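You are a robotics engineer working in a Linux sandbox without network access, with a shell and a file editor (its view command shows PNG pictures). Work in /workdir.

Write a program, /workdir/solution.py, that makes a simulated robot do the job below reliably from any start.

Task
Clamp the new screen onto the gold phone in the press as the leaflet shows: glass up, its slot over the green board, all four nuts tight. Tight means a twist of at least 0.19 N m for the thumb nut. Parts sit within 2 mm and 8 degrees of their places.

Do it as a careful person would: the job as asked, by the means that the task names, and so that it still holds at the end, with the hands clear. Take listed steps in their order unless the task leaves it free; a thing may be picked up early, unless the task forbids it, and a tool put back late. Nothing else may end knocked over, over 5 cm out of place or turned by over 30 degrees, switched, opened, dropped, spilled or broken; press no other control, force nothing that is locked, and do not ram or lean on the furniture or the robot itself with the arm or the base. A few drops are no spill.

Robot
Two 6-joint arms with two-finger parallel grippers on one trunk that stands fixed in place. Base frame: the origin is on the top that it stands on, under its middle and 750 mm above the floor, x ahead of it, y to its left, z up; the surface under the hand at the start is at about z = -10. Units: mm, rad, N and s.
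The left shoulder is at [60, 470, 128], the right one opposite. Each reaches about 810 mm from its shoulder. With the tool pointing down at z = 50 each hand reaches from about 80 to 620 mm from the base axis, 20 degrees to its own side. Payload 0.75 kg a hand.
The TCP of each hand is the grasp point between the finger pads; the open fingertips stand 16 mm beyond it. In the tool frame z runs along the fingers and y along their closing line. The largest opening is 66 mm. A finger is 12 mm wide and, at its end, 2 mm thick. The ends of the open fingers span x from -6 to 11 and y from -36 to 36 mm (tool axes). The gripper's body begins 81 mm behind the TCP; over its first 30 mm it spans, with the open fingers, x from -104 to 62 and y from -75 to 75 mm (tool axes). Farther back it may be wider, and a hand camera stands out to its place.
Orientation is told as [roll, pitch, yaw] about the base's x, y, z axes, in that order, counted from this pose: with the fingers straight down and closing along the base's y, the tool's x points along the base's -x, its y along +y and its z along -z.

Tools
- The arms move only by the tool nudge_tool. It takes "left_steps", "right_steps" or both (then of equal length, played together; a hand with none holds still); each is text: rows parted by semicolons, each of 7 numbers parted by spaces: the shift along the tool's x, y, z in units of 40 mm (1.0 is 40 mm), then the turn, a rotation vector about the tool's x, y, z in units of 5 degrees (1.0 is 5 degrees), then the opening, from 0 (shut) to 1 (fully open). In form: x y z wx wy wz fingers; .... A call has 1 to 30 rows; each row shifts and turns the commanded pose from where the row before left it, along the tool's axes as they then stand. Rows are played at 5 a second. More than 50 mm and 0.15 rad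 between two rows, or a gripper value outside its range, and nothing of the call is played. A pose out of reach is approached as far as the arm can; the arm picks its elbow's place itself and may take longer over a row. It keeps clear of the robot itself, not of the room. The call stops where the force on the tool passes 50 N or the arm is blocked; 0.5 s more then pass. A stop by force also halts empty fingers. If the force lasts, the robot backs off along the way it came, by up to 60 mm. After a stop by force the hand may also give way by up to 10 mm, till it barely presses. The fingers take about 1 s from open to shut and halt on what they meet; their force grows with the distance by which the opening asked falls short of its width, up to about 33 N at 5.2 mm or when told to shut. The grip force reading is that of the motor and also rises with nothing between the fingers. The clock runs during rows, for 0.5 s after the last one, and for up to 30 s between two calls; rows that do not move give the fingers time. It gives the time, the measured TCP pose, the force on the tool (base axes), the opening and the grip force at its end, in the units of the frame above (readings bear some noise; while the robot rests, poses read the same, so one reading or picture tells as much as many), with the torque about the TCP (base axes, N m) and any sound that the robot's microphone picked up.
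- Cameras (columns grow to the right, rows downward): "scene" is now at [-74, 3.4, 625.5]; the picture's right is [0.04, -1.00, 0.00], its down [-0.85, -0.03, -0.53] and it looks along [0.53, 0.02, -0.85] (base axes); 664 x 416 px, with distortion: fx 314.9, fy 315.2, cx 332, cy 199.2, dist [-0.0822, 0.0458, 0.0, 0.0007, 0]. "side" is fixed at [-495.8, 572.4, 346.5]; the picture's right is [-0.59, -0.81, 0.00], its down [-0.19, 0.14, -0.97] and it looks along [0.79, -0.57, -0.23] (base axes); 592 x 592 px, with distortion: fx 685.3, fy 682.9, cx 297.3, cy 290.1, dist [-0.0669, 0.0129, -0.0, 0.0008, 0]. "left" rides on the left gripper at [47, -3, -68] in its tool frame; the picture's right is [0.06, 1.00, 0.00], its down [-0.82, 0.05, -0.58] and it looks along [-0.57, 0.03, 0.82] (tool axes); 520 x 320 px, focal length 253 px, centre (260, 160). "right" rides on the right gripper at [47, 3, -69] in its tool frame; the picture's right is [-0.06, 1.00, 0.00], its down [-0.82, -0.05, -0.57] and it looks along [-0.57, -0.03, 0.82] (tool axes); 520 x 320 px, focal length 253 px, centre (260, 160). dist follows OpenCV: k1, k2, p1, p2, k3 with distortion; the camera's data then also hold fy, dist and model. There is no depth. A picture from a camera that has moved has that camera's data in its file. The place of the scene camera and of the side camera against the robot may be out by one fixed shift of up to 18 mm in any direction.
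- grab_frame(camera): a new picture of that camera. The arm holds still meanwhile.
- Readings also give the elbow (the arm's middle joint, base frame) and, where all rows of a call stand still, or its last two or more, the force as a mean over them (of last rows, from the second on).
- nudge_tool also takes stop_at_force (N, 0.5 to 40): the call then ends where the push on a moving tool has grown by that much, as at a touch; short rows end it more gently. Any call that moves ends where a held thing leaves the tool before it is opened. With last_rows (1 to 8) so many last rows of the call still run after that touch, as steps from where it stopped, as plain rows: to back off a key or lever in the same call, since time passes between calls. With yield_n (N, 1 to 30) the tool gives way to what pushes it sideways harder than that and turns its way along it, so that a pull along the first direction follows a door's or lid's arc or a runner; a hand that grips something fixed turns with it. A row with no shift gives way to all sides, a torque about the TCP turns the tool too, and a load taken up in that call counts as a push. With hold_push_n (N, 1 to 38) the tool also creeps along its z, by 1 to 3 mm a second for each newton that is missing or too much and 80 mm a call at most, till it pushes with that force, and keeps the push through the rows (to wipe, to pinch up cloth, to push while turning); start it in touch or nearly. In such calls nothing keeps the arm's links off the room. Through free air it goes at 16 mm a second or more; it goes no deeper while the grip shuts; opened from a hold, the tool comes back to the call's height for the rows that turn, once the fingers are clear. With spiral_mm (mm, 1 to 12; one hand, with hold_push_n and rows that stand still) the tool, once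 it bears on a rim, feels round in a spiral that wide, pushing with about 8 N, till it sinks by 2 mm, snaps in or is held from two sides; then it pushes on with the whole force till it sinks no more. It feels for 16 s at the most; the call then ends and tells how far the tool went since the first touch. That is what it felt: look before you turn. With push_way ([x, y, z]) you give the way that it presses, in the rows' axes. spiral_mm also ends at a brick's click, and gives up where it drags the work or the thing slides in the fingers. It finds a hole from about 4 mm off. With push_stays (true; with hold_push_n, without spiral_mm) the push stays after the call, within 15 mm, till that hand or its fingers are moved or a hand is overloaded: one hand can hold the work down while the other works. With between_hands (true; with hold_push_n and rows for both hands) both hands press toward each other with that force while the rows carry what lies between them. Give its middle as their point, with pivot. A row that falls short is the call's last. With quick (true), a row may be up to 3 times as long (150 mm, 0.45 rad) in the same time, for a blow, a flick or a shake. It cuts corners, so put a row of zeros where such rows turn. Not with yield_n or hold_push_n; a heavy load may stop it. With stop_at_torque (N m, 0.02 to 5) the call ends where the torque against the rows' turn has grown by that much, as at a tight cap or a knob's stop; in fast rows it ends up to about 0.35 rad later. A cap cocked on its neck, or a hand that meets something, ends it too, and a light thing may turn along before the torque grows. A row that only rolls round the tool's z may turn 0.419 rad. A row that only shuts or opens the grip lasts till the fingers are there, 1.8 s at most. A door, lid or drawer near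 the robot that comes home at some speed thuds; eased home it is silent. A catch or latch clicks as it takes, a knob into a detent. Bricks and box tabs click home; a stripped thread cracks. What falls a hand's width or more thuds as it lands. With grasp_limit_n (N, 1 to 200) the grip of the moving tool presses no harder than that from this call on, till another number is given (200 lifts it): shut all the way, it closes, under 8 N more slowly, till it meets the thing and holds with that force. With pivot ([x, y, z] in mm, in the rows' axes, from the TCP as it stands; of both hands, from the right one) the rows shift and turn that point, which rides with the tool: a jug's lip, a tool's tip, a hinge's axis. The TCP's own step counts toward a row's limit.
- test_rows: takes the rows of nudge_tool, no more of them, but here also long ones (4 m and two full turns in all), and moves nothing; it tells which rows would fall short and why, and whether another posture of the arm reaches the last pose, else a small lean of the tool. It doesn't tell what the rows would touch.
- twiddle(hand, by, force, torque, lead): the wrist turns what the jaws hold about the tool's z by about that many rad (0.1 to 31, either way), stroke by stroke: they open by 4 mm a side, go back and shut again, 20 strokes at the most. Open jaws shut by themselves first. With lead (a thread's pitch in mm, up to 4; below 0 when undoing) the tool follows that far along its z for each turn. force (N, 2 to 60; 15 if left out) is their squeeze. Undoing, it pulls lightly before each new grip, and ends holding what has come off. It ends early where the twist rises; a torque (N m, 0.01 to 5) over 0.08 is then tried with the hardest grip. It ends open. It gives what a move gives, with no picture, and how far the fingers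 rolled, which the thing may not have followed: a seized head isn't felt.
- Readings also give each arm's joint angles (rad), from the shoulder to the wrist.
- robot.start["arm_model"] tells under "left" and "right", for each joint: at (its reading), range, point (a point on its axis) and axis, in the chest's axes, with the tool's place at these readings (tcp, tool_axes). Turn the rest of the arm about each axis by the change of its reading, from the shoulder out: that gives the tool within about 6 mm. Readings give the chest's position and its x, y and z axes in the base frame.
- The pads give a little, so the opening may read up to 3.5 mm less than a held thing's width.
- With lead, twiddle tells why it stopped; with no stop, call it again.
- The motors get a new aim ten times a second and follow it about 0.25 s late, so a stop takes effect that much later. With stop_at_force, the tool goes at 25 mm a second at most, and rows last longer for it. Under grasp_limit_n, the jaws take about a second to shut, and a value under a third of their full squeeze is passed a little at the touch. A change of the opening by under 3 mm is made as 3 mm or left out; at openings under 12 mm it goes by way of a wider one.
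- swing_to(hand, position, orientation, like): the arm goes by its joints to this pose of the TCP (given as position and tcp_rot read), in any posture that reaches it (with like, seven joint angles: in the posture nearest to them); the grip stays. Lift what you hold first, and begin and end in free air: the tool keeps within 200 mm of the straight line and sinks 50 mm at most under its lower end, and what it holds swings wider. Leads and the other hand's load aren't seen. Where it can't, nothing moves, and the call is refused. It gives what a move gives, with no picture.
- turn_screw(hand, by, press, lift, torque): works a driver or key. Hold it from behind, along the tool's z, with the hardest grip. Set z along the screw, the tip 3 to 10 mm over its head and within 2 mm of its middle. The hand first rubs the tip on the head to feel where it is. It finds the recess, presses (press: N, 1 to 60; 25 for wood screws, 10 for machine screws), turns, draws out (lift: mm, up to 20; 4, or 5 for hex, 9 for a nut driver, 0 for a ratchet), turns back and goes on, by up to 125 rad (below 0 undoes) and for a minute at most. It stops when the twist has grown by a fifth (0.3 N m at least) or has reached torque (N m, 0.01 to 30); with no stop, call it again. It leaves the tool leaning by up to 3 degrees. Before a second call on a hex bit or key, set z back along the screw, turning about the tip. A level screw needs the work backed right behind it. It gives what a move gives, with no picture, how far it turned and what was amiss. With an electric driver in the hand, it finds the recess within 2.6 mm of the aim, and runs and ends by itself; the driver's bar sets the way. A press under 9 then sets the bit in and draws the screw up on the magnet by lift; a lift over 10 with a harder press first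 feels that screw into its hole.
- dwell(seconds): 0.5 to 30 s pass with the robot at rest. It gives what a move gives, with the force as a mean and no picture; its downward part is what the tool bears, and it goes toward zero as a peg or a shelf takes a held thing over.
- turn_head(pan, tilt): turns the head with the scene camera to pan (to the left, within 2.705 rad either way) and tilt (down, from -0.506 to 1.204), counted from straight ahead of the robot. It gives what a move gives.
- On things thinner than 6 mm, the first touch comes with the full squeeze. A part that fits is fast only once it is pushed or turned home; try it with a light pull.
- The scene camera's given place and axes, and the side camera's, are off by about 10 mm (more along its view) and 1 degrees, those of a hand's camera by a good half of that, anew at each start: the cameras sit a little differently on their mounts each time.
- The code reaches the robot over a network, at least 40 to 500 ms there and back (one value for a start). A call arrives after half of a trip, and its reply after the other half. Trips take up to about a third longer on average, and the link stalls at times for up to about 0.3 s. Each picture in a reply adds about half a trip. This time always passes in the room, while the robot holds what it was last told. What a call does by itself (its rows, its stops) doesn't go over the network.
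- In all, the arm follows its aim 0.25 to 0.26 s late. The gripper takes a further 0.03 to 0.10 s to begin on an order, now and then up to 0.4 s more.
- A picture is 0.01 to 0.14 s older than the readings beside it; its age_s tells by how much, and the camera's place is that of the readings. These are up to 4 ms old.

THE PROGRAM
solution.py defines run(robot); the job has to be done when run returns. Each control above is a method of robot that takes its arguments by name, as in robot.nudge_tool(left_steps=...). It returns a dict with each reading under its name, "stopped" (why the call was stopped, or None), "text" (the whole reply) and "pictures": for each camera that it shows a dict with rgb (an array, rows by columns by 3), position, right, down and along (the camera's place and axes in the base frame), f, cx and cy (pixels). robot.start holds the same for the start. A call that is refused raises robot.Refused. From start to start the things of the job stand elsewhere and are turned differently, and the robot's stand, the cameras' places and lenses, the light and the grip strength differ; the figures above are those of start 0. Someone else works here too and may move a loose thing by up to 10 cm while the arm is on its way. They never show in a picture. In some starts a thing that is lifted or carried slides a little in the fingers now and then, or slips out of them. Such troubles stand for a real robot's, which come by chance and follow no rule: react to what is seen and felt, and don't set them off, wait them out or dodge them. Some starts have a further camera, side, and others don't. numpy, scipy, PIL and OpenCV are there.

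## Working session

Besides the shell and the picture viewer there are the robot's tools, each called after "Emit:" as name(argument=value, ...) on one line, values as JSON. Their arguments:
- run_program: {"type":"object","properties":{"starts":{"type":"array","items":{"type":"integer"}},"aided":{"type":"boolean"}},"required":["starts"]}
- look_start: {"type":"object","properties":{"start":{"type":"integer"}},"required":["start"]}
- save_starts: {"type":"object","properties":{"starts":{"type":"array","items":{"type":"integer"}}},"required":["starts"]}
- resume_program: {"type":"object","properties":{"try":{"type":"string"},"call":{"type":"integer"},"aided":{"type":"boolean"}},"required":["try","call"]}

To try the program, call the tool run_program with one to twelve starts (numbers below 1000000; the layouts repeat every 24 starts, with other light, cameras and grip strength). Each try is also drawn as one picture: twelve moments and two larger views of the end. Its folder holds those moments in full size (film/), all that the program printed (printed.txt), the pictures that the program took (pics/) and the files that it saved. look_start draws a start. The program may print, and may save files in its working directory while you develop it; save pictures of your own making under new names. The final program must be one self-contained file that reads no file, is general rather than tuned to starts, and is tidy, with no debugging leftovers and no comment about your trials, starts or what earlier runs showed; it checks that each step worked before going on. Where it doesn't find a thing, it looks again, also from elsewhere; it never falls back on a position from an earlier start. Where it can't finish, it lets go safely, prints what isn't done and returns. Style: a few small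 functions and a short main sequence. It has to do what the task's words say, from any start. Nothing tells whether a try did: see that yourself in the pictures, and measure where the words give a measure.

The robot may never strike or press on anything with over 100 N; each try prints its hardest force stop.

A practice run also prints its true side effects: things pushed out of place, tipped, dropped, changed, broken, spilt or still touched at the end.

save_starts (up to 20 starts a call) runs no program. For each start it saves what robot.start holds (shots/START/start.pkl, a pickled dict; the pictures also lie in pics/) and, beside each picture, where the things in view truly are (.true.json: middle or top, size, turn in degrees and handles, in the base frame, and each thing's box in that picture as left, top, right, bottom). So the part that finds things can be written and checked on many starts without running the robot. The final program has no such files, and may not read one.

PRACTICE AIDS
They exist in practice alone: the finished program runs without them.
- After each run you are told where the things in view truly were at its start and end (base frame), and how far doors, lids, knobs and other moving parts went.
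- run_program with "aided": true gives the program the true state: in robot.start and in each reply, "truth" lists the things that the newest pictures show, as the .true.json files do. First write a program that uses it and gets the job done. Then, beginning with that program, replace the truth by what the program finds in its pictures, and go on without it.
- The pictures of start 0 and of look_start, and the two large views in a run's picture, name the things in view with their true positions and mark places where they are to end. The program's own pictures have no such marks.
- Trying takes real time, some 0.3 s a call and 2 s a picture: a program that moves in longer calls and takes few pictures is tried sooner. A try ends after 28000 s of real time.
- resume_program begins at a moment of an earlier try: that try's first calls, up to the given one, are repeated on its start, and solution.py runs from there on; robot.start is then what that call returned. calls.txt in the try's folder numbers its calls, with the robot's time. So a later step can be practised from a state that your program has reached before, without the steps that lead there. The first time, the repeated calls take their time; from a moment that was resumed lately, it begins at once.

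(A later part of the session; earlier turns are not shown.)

```bash
cd /workdir && wc -l src/*.py && cat src/a_core.py
```

```text
  551 src/a_core.py
   63 src/b_find.py
   98 src/c_calib.py
  238 src/d_world.py
  101 src/e_plan.py
  202 src/f_act.py
  115 src/g_nuts.py
   71 src/h_job.py
 1439 total
"""Clamp a new screen onto a phone in a screw press, in the order of the press's leaflet.

Lengths are in mm and angles in rad. Poses are 4 x 4 matrices. A part's frame lies at the middle of
its underside. A hand's frame lies between the fingertips, with z toward the wrist and x away from
the hand's camera. The kit's measures are nominal; their common scale is measured at each start.
"""
from collections import namedtuple
from contextlib import suppress
from copy import copy
from itertools import islice, product

import cv2
import numpy as np
from numpy import pi
from numpy.linalg import inv, norm
from scipy.linalg import block_diag
from scipy.optimize import least_squares
from scipy.spatial.transform import Rotation


class Trouble(Exception):
    """A step did not work out."""


# ---------------------------------------------------------------- poses

def pose(place=(0, 0, 0), turn=(0, 0, 0)):
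    frame = np.eye(4)
    frame[:3, :3] = cv2.Rodrigues(np.array(turn, float))[0]
    frame[:3, 3] = place
    return frame


def level(place, yaw=0.0):
    return pose(place, (0, 0, yaw))


def from_axes(place, axes):
    return pose(place, Rotation.from_matrix(np.transpose(axes)).as_rotvec())


def twist(frame):
    return np.r_[frame[:3, 3], Rotation.from_matrix(frame[:3, :3]).as_rotvec()]


def apply(frame, points):
    return np.asarray(points) @ frame[:3, :3].T + frame[:3, 3]


def raised(frame, height):
    return pose((0, 0, height)) @ frame


def at_height(frame, height):
    return raised(frame, height - frame[2, 3])


def sized(frame, scale):
    return pose(frame[:3, 3] * (scale - 1)) @ frame


def bearing(vector):
    return np.arctan2(vector[1], vector[0])


def wrapped(angle):
    return (angle + pi) % (2 * pi) - pi


def apart(a, b):
    return norm(a[:2, 3] - b[:2, 3])


def spread(*deviations):
    return np.diag(np.square(deviations))


# ---------------------------------------------------------------- shapes

DARK = np.array([-1, -1, -1]) / 3
GOLD = np.array([0.5, 0.3, -0.8])
BLUE = np.array([-0.5, -0.2, 0.7])
RED = np.array([0.8, -0.7, -0.1])
GREEN = np.array([-0.6, 0.8, -0.2])

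DECK = 14
HOLES = [(68.5, 0), (50, 36), (50, -36), (-50, 36), (-50, -36), (-68.5, 0)]
STUDS = [(31, 48), (-31, -48), (31, -48), (-31, 48)]
STUD_TOP = 72
SLABS = {"phone": (124, 59, 8), "screen": (123.5, 58.5, 2.4), "pad": (123, 58, 6),
         "plate": (123, 58, 10), "bar": (122, 18, 10), "tray": (120, 74, 14), "press": (180, 124, DECK)}
ROUNDS = {"peg": [(9, 5.8), (30, 5.8), (36, 3.6)], "washer": [(0, 9.9), (6, 9.9)],
          "nut": [(4, 12.9), (14, 12.9)]}
STACK = {"phone": 2, "screen": 10, "pad": 12.4, "plate": 18.4}
PIN = 2.8
TOPPLED = pose((-20, 0, 6), (0, pi / 2, 0))
SLOPE = pose(turn=(0, -pi / 3, 0))


def block(xs, ys, zs):
    return np.stack(np.meshgrid(xs, ys, zs), -1).reshape(-1, 3)


def ring(x, y, z, radius, count=24):
    turn = np.arange(count) * 2 * pi / count
    return np.c_[x + radius * np.cos(turn), y + radius * np.sin(turn), np.full(count, z)]


def oblong(length, width, z, radius=0.01, x=0.0):
    turn = (np.arange(4)[:, None] + np.linspace(0, 1, 5)).ravel() * pi / 2
    signs = np.repeat([(1, 1), (-1, 1), (-1, -1), (1, -1)], 5, axis=0)
    corners = signs * (length / 2 - radius, width / 2 - radius) + (x, 0)
    return np.c_[corners + radius * np.c_[np.cos(turn), np.sin(turn)], np.full(20, z)]


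def edges(line, colour, count, closed=True):
    """Rows of point, tangent and the colour that the line's left side has more of."""
    line = np.vstack([line, line[:1]]) if closed else np.array(line, float)
    steps = np.diff(line, axis=0)
    ends = np.cumsum(norm(steps, axis=1))
    along = (np.arange(count) + 0.5) / count * ends[-1]
    index = np.searchsorted(ends, along)
    tangents = steps[index] / norm(steps[index], axis=1, keepdims=True)
    points = line[index + 1] - tangents * (ends[index] - along)[:, None]
    return np.c_[points, tangents, np.tile(colour, (count, 1))]


def silhouette(points, eye):
    """The points that bound a convex body, anticlockwise as the eye sees them."""
    back = (eye - points.mean(0)) / norm(eye - points.mean(0))
    across = np.cross((0.1, 1, 0.2), back)
    rays = (points - eye) / ((eye - points) @ back)[:, None]
    plane = np.c_[rays @ across, rays @ np.cross(back, across)]
    return points[cv2.convexHull(np.float32(plane * 1000), returnPoints=False).ravel()]


def body(kind):
    if kind == "toppled peg":
        return apply(TOPPLED, np.vstack([body("peg"), ring(0, 0, 0, PIN)]))
    if kind == "leaflet":
        return apply(SLOPE, block((5, 220), (-216, 216), 0))
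    if kind in ROUNDS:
        return np.vstack([ring(0, 0, z, radius) for z, radius in ROUNDS[kind]])
    length, width, height = SLABS[kind]
    return np.vstack([oblong(length, width, z, 8 if 50 < width < 60 else 1) for z in (0, height)])


def press_edges(eye):
    rim = edges(oblong(180, 124, DECK), BLUE, 120)
    rim[np.cross(eye - rim[:, :3], rim[:, 3:6])[:, 2] > 0, 6:] -= 0.7 * DARK
    found = [rim, edges(oblong(116, 52, DECK + 2), DARK, 60)]
    found += [edges(ring(x, y, DECK, 2.95), DARK, 10) for x, y in HOLES]
    for x, y in STUDS:
        side = np.cross((0, 0, 1), eye - (x, y, 0))
        side *= 4.05 / norm(side)
        low, high = np.array([x, y, DECK + 35]), np.array([x, y, DECK + 47])
        found += [edges([low + side, high + side], -DARK, 5, False),
                  edges([high - side, low - side], -DARK, 5, False)]
    return found


def peg_edges(eye):
    pin = edges(silhouette(np.vstack([ring(0, 0, z, PIN) for z in (0.5, 9)]), eye), GOLD, 20)
    points = pin[:, :3]
    crossing = points + (eye - points) * (9 - points[:, 2:]) / np.maximum(eye[2] - points[:, 2:], 1e-6)
    return [edges(silhouette(body("peg"), eye), GOLD, 48),
            pin[(points[:, 2] < 8) & (norm(crossing[:, :2], axis=1) > 6.5)]]


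def outline(kind, eye):
    """The edges of a thing that an eye in its frame sees."""
    if kind == "press":
        return np.vstack(press_edges(eye))
    if kind == "peg":
        return np.vstack(peg_edges(eye))
    if kind == "toppled peg":
        rows = outline("peg", apply(inv(TOPPLED), eye))
        return np.c_[apply(TOPPLED, rows[:, :3]), rows[:, 3:6] @ TOPPLED[:3, :3].T, rows[:, 6:]]
    if kind == "leaflet":
        line = apply(SLOPE, [(150, 216, 0), (0, 216, 0), (0, -216, 0), (150, -216, 0)])
        return edges(line, BLUE - DARK, 70, False)
    if kind == "corner":
        return edges([(-450, 0, 0), (0, 0, 0), (0, 300, 0)], GOLD, 80, False)
    if kind == "shaded washer":
        return edges(silhouette(body("washer"), eye), GOLD, 48)
    top = body(kind)[:, 2].max()
    face = body(kind)[body(kind)[:, 2] == top]
    if kind == "washer":
        found = [edges(face, GOLD - DARK, 48), edges(ring(0, 0, top, 4.3), DARK, 16)]
    elif kind == "nut":
        found = [edges(silhouette(body(kind), eye), DARK + BLUE, 48), edges(ring(0, 0, top, 4.25), DARK, 12)]
    elif kind == "phone":
        found = [edges(oblong(118, 54, top, 6), 0.6 * DARK + BLUE, 60),
                 edges(oblong(67.5, 40.2, top, 1, -11.6), DARK, 32),
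                 edges(oblong(22.7, 43.5, top, x=43.2), GREEN, 32)]
    elif kind == "screen":
        found = [edges(face, BLUE - DARK, 60), edges(oblong(92, 51.5, top), DARK, 60),
                 edges(oblong(2.6, 19, top, 1.2, 53.8), DARK, 14)]
    elif kind == "bar":
        found = [edges(silhouette(body(kind), eye), RED, 70)]
        found += [edges(ring(x, 0, top, 4.1), DARK, 12) for x in (-48, 48)]
    elif kind == "tray":
        found = [edges(face, -DARK, 50)]
        found += [edges(ring(x, y, top, 3.5), DARK, 6) for x in (-42, 0, 42) for y in (-21, 21)]
    else:
        found = [edges(face, BLUE - 0.4 * DARK * (kind == "plate"), 90)]
    return np.vstack(found)


def finger_corners(width, side, up):
    """A finger's section, up from its tip: near outer, near inner, far inner and far outer corner."""
    near, far = -8.25 - 0.2 * up, 1.7 + 0.362 * up
    inner, outer = side * (width / 2 + 0.1 * up), side * (width / 2 + 1.65 + 0.436 * up)
    return np.array([(near, outer, up), (near, inner, up), (far, inner, up), (far, outer, up)])


def finger_edges(width):
    found = []
    for side in (1, -1):
        tip, root = finger_corners(width, side, 0), finger_corners(width, side, 36)
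        for line, count in (([root[0], tip[0]], 24), (tip[1:3], 10), ([tip[2], root[2]], 24)):
            found.append(edges(line[::side], DARK, count, False))
    return np.vstack(found)


# ---------------------------------------------------------------- pictures

EDGE_BIAS = 0.25


class View:
    """A picture with the pose of its camera."""

    def __init__(self, picture, camera):
        self.rgb = cv2.GaussianBlur(np.float32(picture["rgb"]), (0, 0), 0.7) + 12
        self.log = np.log(self.rgb)
< truncated lines 279-314 >
...lours, reach):
        """How far along each normal an edge lies, which spots are in view and which have an edge."""
        steps = np.arange(-reach - 1, reach + 1.1, 0.5)
        strip = self.read(self.rgb, spots[:, None] + steps[:, None] * normals[:, None])
        slope = (strip[:, :-2] - strip[:, 2:]) / (strip.mean(1, keepdims=True) + 1)
        strength, steps = np.einsum("nsc,nc->ns", slope, colours), steps[1:-1]
        low, mid, high = strength[:, :-2], strength[:, 1:-1], strength[:, 2:]
        peaks = mid * (mid >= low) * (mid >= high) * np.exp(-0.5 * (steps[1:-1] / reach) ** 2)
        best = np.arange(len(spots)), peaks.argmax(1)
        shift = (low - high)[best] / np.minimum((low - 2 * mid + high)[best], -1e-9) / 4
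        gaps = steps[1:-1][best[1]] + np.clip(shift, -0.5, 0.5)
        seen = self.read(self.free, spots) > 0.99
        return gaps, seen, seen & (peaks[best] > 0.02)

    def fit(self, shape, guess, doubt, slop, about=None):
        """The pose near the guess at which a shape's edges meet the picture's.

        doubt is the guess's covariance as a twist in its own frame, or in the frame `about`; slop is
        how far its edges may lie from their places. Also gives the share of the edges in view that
        are met, and the doubt that is left.
        """
        about = guess if about is None else about
        inside, prior, state = inv(about) @ guess, block_diag(inv(doubt), EDGE_BIAS ** -2), np.zeros(7)
        widest = max(slop * self.focal[0] / norm(self.eye - guess[:3, 3]), 2.5)

        def placed(x):
            return about @ pose(x[:3], x[3:6]) @ inside

        for reach in [*np.geomspace(widest, 2, 2 + int(2.5 * np.log(widest / 2))), 2]:
            rows = shape(apply(inv(placed(state)), self.eye))
            spots = self.pixels(apply(placed(state), rows[:, :3]))
            along = self.pixels(apply(placed(state), rows[:, :3] + 0.1 * rows[:, 3:6])) - spots
            normals = along[:, ::-1] * (-1, 1) / (norm(along, axis=1, keepdims=True) + 1e-9)
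            gaps, seen, found = self.edge_gaps(spots + state[6] * normals, normals, rows[:, 6:], reach)
            moved = [self.pixels(apply(placed(state + step), rows[:, :3])) for step in np.eye(7)[:6] * 1e-4]
            slopes = np.c_[((moved - spots) * normals).sum(-1).T * 1e4, np.ones(len(rows))]
            step = np.zeros(7)
            for _ in range(8):
                weights = found / (1 + ((gaps - slopes @ step) * 4 / reach) ** 2)
                weights *= 4 * min(1, 30 / (weights.sum() + 1))
                left = inv(slopes.T * weights @ slopes + prior)
                step = left @ (slopes.T * weights @ gaps - prior @ state)
            state += step
        met = found & (abs(gaps - slopes @ step) < 0.9)
        return placed(state), met.sum() / max(seen.sum(), 10, 0.1 * len(rows)), left[:6, :6]

    def match(self, shape, eye, places, yaws, gap):
        """Scores a shape, seen from this eye, at many level poses by the contrast across its edges."""
        rows = shape(eye)
        inward = np.cross(eye - rows[:, :3], rows[:, 3:6])
        inward *= gap / norm(inward, axis=1, keepdims=True)
        pairs = np.array([rows[:, :3] + inward, rows[:, :3] - inward])
        scores, chosen = np.zeros(len(places)), np.arange(len(places))
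        for stride in (5, 1):
            x, y, z = np.moveaxis(pairs[:, ::stride], -1, 0)
            for part in np.array_split(chosen, len(chosen) // 4000 + 1):
                cos, sin = np.cos(yaws[part, None, None]), np.sin(yaws[part, None, None])
                turned = np.stack([cos * x - sin * y, sin * x + cos * y, z + 0 * cos], -1)
                spots = self.pixels(turned + places[part, None, None])
                values, seen = self.read(self.log, spots), self.read(self.free, spots).min(1) > 0.99
                contrast = np.tanh(((values[:, 0] - values[:, 1]) * rows[::stride, 6:]).sum(-1) / 0.2)
                scores[part] = (contrast * seen).sum(1) / np.maximum(seen.sum(1), 0.7 * x.shape[1])
            chosen = np.argsort(-scores)[:1500] if stride > 1 else chosen[np.argsort(-scores[chosen])]
        return [(level(places[index], yaws[index]), scores[index]) for index in chosen]


# ---------------------------------------------------------------- arms

TIPS = pose((0, 0, 16), (0, pi, 0))
MOUNTS = {"left": pose((46.2, -3.08, -68.62), (-0.4901, -0.4617, 1.4593)),
          "right": pose((46.1, 2.78, -67.53), (-0.4689, -0.4979, 1.5741))}
FULL_OPENING = 66
WRIST = (0, 0, 216)
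SPAN = 599
GRIPPER = np.vstack([block((-62, -46, -31), (-21, -7, 7, 21), (68, 97)),
                     block((-32, 0, 32), np.linspace(-75, 75, 11), (97, 130)),
                     block((55, 80, 104), (-30, 0, 30), (108, 150))]
                    + [ring(0, 0, z, 48, 10) for z in (170, 220, 260)])


def finger_bodies(width):
    for side in (1, -1):
        corners = [finger_corners(width, side, up) for up in (0, 45)]
        yield np.vstack(corners + [corners[1] + (-8, 0, 5)])
        yield block((-22, 16), side * (width / 2 + np.array([8, 34])), (56, 85))


def camera_of(picture):
    return from_axes(picture["position"], [picture[axis] for axis in ("right", "down", "along")])


class Arm:
    """An arm with the errors of its joints' zeros and of its camera's mount taken out."""

    def __init__(self, robot, name):
        model, used = robot.start["arm_model"][name], [0, 1, 3, 4, 5, 6]
        chest = np.array(robot.start["chest position"])
        self.robot, self.name, self.side = robot, name, 1 if name == "left" else -1
        self.zero, self.axes = np.array(model["at"])[used], np.array(model["axis"])[used]
        self.axes /= norm(self.axes, axis=1, keepdims=True)
        self.pivots = np.array(model["point"])[used] + chest
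        self.home = from_axes(model["tcp"] + chest, model["tool_axes"]) @ TIPS
        self.mount = inv(TIPS) @ MOUNTS[name]
        self.limits = np.array(model["range"])[used]
        self.offsets, self.lead, self.opening = np.zeros(6), np.zeros(6), FULL_OPENING
        self.note(robot.start)

    def forward(self, joints):
        """The hand's pose at these joint angles, and its Jacobian."""
        frame, axes, pivots = np.eye(4), [], []
        for axis, pivot, angle in zip(self.axes, self.pivots, joints - self.zero):
            axes.append(frame[:3, :3] @ axis)
            pivots.append(apply(frame, pivot))
            frame = frame @ pose(pivot, axis * angle) @ pose(-pivot)
        frame = frame @ self.home
        return frame, np.c_[np.cross(axes, frame[:3, 3] - pivots), axes].T

    def solve(self, target, joints):
        for _ in range(30):
            frame, jacobian = self.forward(joints)
            step = np.linalg.solve(jacobian, np.r_[(target - frame)[:3, 3], twist(target @ inv(frame))[3:]])
            joints = joints + step / max(1, abs(step).max() / 0.3)
            if abs(step).max() < 1e-5:
                return joints
        raise Trouble("a pose is out of the %s arm's reach" % self.name)

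    def note(self, reply):
        place, angles = reply[self.name + "_position"], reply[self.name + "_tcp_rot"]
        tool = pose(place, Rotation.from_euler("xyz", angles).as_rotvec()) @ pose(turn=(0, pi, 0))
        self.joints = self.solve(tool @ TIPS, np.delete(reply[self.name + "_joint angles"], 2))
        self.width, self.stopped = reply[self.name + "_width"], reply.get("stopped")
        self.support, self.torque = reply[self.name + "_wrist_force"][2], reply[self.name + "_wrist_torque"][2]

    @property
    def hand(self):
        return self.forward(self.joints + self.offsets)[0]

    def outward(self, frame):
        """The way from the shoulder to the wrist with the hand at this pose."""
        return apply(frame, WRIST) - self.pivots[1]

    def within_reach(self, frame):
        """This pose, drawn in as far as the arm needs, or pushed out till the elbow is clear of the wall."""
        way, radii = self.outward(frame), np.arange(160, 400, 5)
        heading = way[:2] / norm(way[:2])
        lean = np.arctan2(way[2], radii) + np.arccos(np.minimum(np.hypot(way[2], radii) / SPAN, 1)) + 0.28
        nearest = radii[np.argmax(50 * abs(heading[0]) - 320 * np.cos(lean) * heading[1] < 125)]
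        radius = np.clip(norm(way[:2]), nearest, np.sqrt(max(SPAN ** 2 - way[2] ** 2, 0)))
        return pose((*heading * radius - way[:2], 0)) @ frame

    def posture(self, frame):
        """The motor angles that put the hand at this pose."""
        joints = self.solve(frame, np.array([bearing(self.outward(frame)), 0.4, 1.4, 0, 1.4, 0]))
        return wrapped(joints - self.offsets)

    def reaches(self, frame):
        """Whether the arm can hold this pose clear of its joints' limits and of a straight wrist."""
        if apart(self.within_reach(frame), frame) > 2:
            return False
        try:
            joints = self.posture(frame)
        except Trouble:
            return False
        inside = (self.limits[:, 0] + 0.07 < joints) & (joints < self.limits[:, 1] - 0.07)
        return inside.all() and joints[2] > 0.3 and abs(joints[3]) < 1.7 and joints[4] > 0.4

    def viewpoint(self, point, height, back, swing=0.0):
        """A pose that shows a point between the fingers, from about this far above and back from it."""
        place = apply(level(point, bearing(point - self.pivots[1]) + swing), (-back, 0, height))
        for _ in range(4):
            way = point - place
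            pitch = 0.4 - np.arctan2(norm(way[:2]), height)
            frame = self.within_reach(level(place, bearing(way)) @ pose(turn=(0, pitch, 0)))
            place = frame[:3, 3]
        return frame

    def slack(self):
        """How far each joint's command has to lead it before friction lets it move."""
        stretch = (norm(self.outward(self.hand)[:2]) / 575) ** 2
        return np.array([3.5, 6 + 9 * stretch, 5 + 4 * stretch, 1.5, 1.5, 4]) / 1000

    def route(self, joints, target, pace):
        """Motor angles along a straight line; the wrist rolls the way that stays within its range."""
        start, goal = self.forward(joints + self.offsets)[0], self.posture(target)
        roll = goal[5] - joints[5]
        end = self.forward(np.r_[goal[:5], joints[5]] + self.offsets)[0]
        shift, turn = (end - start)[:3, 3], twist(inv(start) @ end)[3:]
        count = int(np.ceil(1.25 * max(norm(shift) / pace, (norm(turn) + abs(roll)) / 0.125) + 1e-9))
        path, joints = [], joints + self.offsets
        for share in np.arange(1, count + 1) / count:
            share -= np.sin(2 * pi * share) / (8 * pi)
            joints = self.solve(pose(shift * share) @ start @ pose(turn=turn * share), joints)
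            path.append(joints - self.offsets + np.eye(6)[5] * roll * share)
        return path

    def row(self, start, end):
        """The step between two sets of motor angles, in nudge_tool's units."""
        tools = [self.forward(joints)[0] @ inv(TIPS) for joints in (start, end)]
        return twist(inv(tools[0]) @ tools[1]) / np.repeat([40, np.radians(5)], 3)

    def send(self, rows, aim, options):
        text = "; ".join(" ".join("%.5f" % value for value in row) for row in rows)
        self.note(self.robot.nudge_tool(**{self.name + "_steps": text}, **options))
        self.lead = np.zeros(6) if self.stopped else aim - self.joints

    def play(self, aims, **options):
        """Leads the joints' commands through these angles, from the present command on."""
        path = [self.joints + self.lead]
        for aim in aims:
            shift, turn = norm(self.row(path[-1], aim).reshape(2, 3), axis=1)
            path += list(np.linspace(path[-1], aim, 2 + int(max(shift / 1.2, turn / 1.65)))[1:])
        for start in range(0, len(path) - 1, 30):
            part = path[start:start + 31]
            rows = [(*self.row(a, b), self.opening / FULL_OPENING) for a, b in zip(part, part[1:])]
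            self.send(rows, part[-1], options)
            if self.stopped:
                break

    def push(self, *targets, pace=35, **options):
        """Moves along straight lines, on which the hand may meet something."""
        slack, path, lead, aims = self.slack(), [self.joints], self.lead, []
        for target in targets:
            path += self.route(path[-1], target, pace)
        for start, end in zip(path, path[1:]):
            lead = np.clip(lead + 8 * (end - start), -slack, slack)
            aims += [end + lead] if aims else [start + lead, end + lead]
        self.play(aims + aims[-1:] * 3, **options)
        return lead

    def move(self, *targets, pace=35):
        """Moves through free air, where nothing but friction keeps the joints from their commands."""
        self.lead = self.push(*targets, pace=pace)
        if self.stopped:
            raise Trouble("the %s arm was stopped: %s" % (self.name, self.stopped))

    def travel(self, target, height):
        """Goes to a pose, crossing the table no lower than this height."""
        ends = [self.within_reach(at_height(frame, height)) for frame in (self.hand, target) if frame[2, 3] < height - 5]
        self.move(*ends, target)

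    def trim(self, target, point):
        """Brings a point of the hand's frame over its place at the target, by the wrist alone."""
        frame, jacobian = self.forward(self.joints + self.offsets)
        lever = frame[:3, :3] @ point
        slopes = (jacobian[:3] + np.cross(jacobian[3:].T, lever).T)[:2, 3:5]
        step = np.zeros(6)
        step[3:5] = np.linalg.solve(slopes, (apply(target, point) - apply(frame, point))[:2])
        lead = self.lead
        self.play([self.joints + lead + step] * 3)
        self.lead = lead
        self.snap()

    def ease(self):
        """Takes the push out of the joints' commands."""
        self.play([self.joints])

    def grip(self, opening, **options):
        self.opening = min(opening, FULL_OPENING)
        self.play([self.joints + self.lead] * 2, **options)

    def turn(self, *stages, **options):
        """Rolls the wrist clockwise in stages, each an opening of the fingers and an angle."""
        rows, aim = [], self.joints + self.lead
        for self.opening, angle in stages:
            count = int(abs(angle) / 0.415) + 1
            rows += [(0, 0, 0, 0, 0, np.degrees(step) / 5, self.opening / FULL_OPENING)
                     for step in [0] + [angle / count] * count]
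            aim[5] -= self.side * angle
        self.send(rows, aim, options)

    def snap(self):
        """A picture from the hand; its camera's place also gives the finest reading of the joints."""
        picture = self.robot.grab_frame(camera=self.name)["pictures"][self.name]
        self.joints = self.solve(camera_of(picture) @ inv(MOUNTS[self.name]) @ TIPS, self.joints)
        return picture

    def look(self):
        picture = self.snap()
        return View(picture, self.hand @ self.mount).without(apply(self.hand, points)
                                                             for points in finger_bodies(self.width))
```

```bash
cd /workdir && cat src/b_find.py src/c_calib.py
```

```text
# ---------------------------------------------------------------- finding things

HOLDER = 11


def scaled(kind, scale):
    return lambda eye: outline(kind, eye / scale) * np.r_[np.ones(3) * scale, np.ones(6)]


def seeds(view, kind, floor, step):
    """Places whose colour in the view suits this kind of thing; floor gives their heights."""
    x, y = np.mgrid[-60:660:step, -680:480:step]
    places = np.stack(np.broadcast_arrays(x, y, floor(x, y)), -1)
    spots = view.pixels(places + (0, 0, 20 if kind == "peg" else 8))
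    farthest = view.eye[2] * (1.2 if kind == "toppled peg" else 1.6)
    seen = (view.read(view.free, spots) > 0.99) & (norm(places - view.eye, axis=-1) < farthest)
    if not seen.any():
        return places[seen]
    red, green, blue = np.moveaxis(view.read(view.log, spots), -1, 0)
    warmth, wood = red - blue, np.median((red - blue)[seen])
    suits = {"peg": warmth > wood + 0.35, "toppled peg": warmth > wood + 0.3, "washer": warmth > wood + 0.1,
             "pad": warmth < -0.35, "bar": red - green > 0.55, "leaflet": x > 350,
             "tray": (warmth > 0.2) & (red > np.median(red[seen]))}.get(kind, abs(warmth) < 0.3)
    size = {"press": 80, "bar": 10, "peg": 6, "toppled peg": 8, "washer": 18, "nut": 20}.get(kind, 40)
    share = cv2.blur(np.float32(suits & seen), (size // step, size // step))
    return places[share > (0.35 if size < 30 else 0.6)]


def likely_poses(view, kind, scale, floor, step, count):
    """Level poses at which the view may show a kind of thing, best first."""
    places = seeds(view, kind, floor, step)
    if kind in ROUNDS:
        eye, yaws = np.array([200, 0, 330]), bearing((view.eye - places).T)
    else:
        turns = {"leaflet": np.arange(-0.6, 0.6, 0.04), "toppled peg": np.arange(0, 2 * pi, 0.2)}.get(
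            kind, np.arange(0, 2 * pi if kind in ("phone", "screen") else pi, step / 60))
        eye, yaws = np.array([0, 0, 2000]), np.tile(turns, len(places))
        places = np.repeat(places, len(turns), axis=0)
    found = []
    for frame, score in view.match(scaled(kind, scale), eye, places, yaws, 0.8 * step):
        if score > 0.25 and len(found) < count and all(apart(frame, other) > 12 for other in found):
            found.append(frame)
    return found


def contrast(view, shape, frame):
    return view.match(shape, apply(inv(frame), view.eye), frame[None, :3, 3], bearing(frame[:, :1]), 2)[0][1]


def sight_press(view, table):
    """The press in a view whose camera's pose and the kit's scale are only roughly known."""
    fits = []
    for scale in (0.8, 0.88, 0.96, 1.05, 1.15):
        shape = scaled("press", scale)
        for guess in likely_poses(view, "press", scale, lambda x, y: table, 10, 2):
            frame, share, _ = view.fit(shape, guess, spread(15, 15, 20, 0.06, 0.06, 0.1), 12)
            if share > 0.6 and contrast(view, shape, frame) > 0.25:
                fits.append((share, frame, scale))
    if not fits:
        raise Trouble("the press is not in view")
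    return max(fits, key=lambda fit: fit[0])[1:]


# ---------------------------------------------------------------- calibration

PRESS_VIEWS = [(185, 80, 0), (135, 90, 0), (125, 50, 1.2), (140, 130, 0.9), (230, 170, 0),
               (140, 130, -0.9), (125, 50, -1.2), (125, 25, 0)]
CLEAR = 135


def park(arm, table):
    arm.travel(level((300, 400 * arm.side, table + 190)), table + CLEAR)


def measure_mount(arm):
    """Finds where the camera sits from the fingers' outline in its pictures."""
    shifts = np.mgrid[-18:19:1.5, -18:19:1.5, -24:25:3].reshape(3, -1).T
    fits = []
    for opening in (30, 48, FULL_OPENING):
        arm.grip(opening)
        view = View(arm.snap(), arm.mount)
        fingers = lambda eye: finger_edges(arm.width)
        guess = view.match(fingers, view.eye, shifts, np.zeros(len(shifts)), 1)[0][0]
        frame, share, _ = view.fit(fingers, guess, spread(3, 3, 3, 0.004, 0.004, 0.004), 1.5, arm.mount)
        if share > 0.7:
            fits.append(twist(inv(frame)))
    if not fits:
        raise Trouble("the %s camera does not show the fingers clearly" % arm.name)
    shift = np.median(fits, axis=0)
    arm.mount = pose(shift[:3], shift[3:]) @ arm.mount


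class Calibration:
    """Fits the joints' zeros, the cameras' mounts, the press's pose and the kit's scale to sightings."""

    def __init__(self, arms, press):
        self.arms, self.mounts, self.sightings = arms, [arm.mount for arm in arms], []
        self.prior = np.r_[np.zeros(24), press[:3, 3], bearing(press[:, 0]), 1]
        self.leeway = np.r_[np.tile([0.04] * 6 + [0.5] * 3 + [0.004] * 3, 2), 20, 20, 6, 0.05, 0.06]
        self.state = self.prior
        self.take(self.state)

    def take(self, state):
        for arm, mount, values in zip(self.arms, self.mounts, state[:24].reshape(2, 12)):
            arm.offsets, arm.mount = values[:6], mount @ pose(values[6:9], values[9:])
        self.press, self.scale = level(state[24:27], state[27]), state[28]

    def errors(self, state):
        """Where each sighting puts the press, as a twist from where it is taken to be."""
        self.take(state)
        return np.array([twist(inv(self.press) @ arm.forward(joints + arm.offsets)[0] @ arm.mount
                               @ sized(seen, self.scale)) for arm, joints, seen in self.sightings])

    def add(self, arm, view):
        scale, doubt = self.scale, spread(10, 10, 10, 0.04, 0.04, 0.04)
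        frame, share, _ = view.fit(scaled("press", scale), self.press, doubt, 9)
        if share < 0.7:
            frame, scale = sight_press(view, self.press[2, 3])
        if frame[:3, 0] @ self.press[:3, 0] < 0:
            frame = frame @ level((0, 0, 0), pi)
        seen = inv(view.camera) @ view.fit(scaled("press", scale), frame, 4 * doubt, 2)[0]
        self.sightings.append((arm, arm.joints, sized(seen, 1 / scale)))
        self.state = least_squares(self.misfit, self.state, x_scale=self.leeway, max_nfev=8).x
        self.take(self.state)

    def circle(self, arm):
        """Looks at the press from all the sides that an arm reaches; gives the number of sightings."""
        for height, back, swing in PRESS_VIEWS:
            target = arm.viewpoint(self.press[:3, 3], height, back, swing)
            if arm.reaches(target):
                arm.move(target)
                with suppress(Trouble):
                    self.add(arm, arm.look())
        park(arm, self.press[2, 3])
        return sum(sighting[0] is arm for sighting in self.sightings)

    def misfit(self, state):
        errors = self.errors(state) / (0.3, 0.3, 0.5, 0.003, 0.003, 0.002)
        return np.r_[errors.ravel(), (state - self.prior) / self.leeway]


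def scene_view(robot, pan=0.0, tilt=1.0):
    robot.turn_head(pan=pan, tilt=tilt)
    picture = robot.grab_frame(camera="scene")["pictures"]["scene"]
    return View(picture, camera_of(picture))


def calibrate(robot, arms):
    """Sights the press with both hands' cameras, again if the sightings do not agree."""
    for pan in (0, -0.3, 0.3):
        with suppress(Trouble):
            view = scene_view(robot, pan)
            frame = sight_press(view, -5)[0]
            way = frame[:3, 3] - view.eye
            fit = Calibration(arms, level(view.eye + way * (-5 - view.eye[2]) / way[2], bearing(frame[:, 0])))
            if min(fit.circle(arm) for arm in arms) >= 4 and abs(fit.errors(fit.state)[:, :3]).max() < 2:
                return fit
            fit.take(fit.prior)
    raise Trouble("the press was not found")
```

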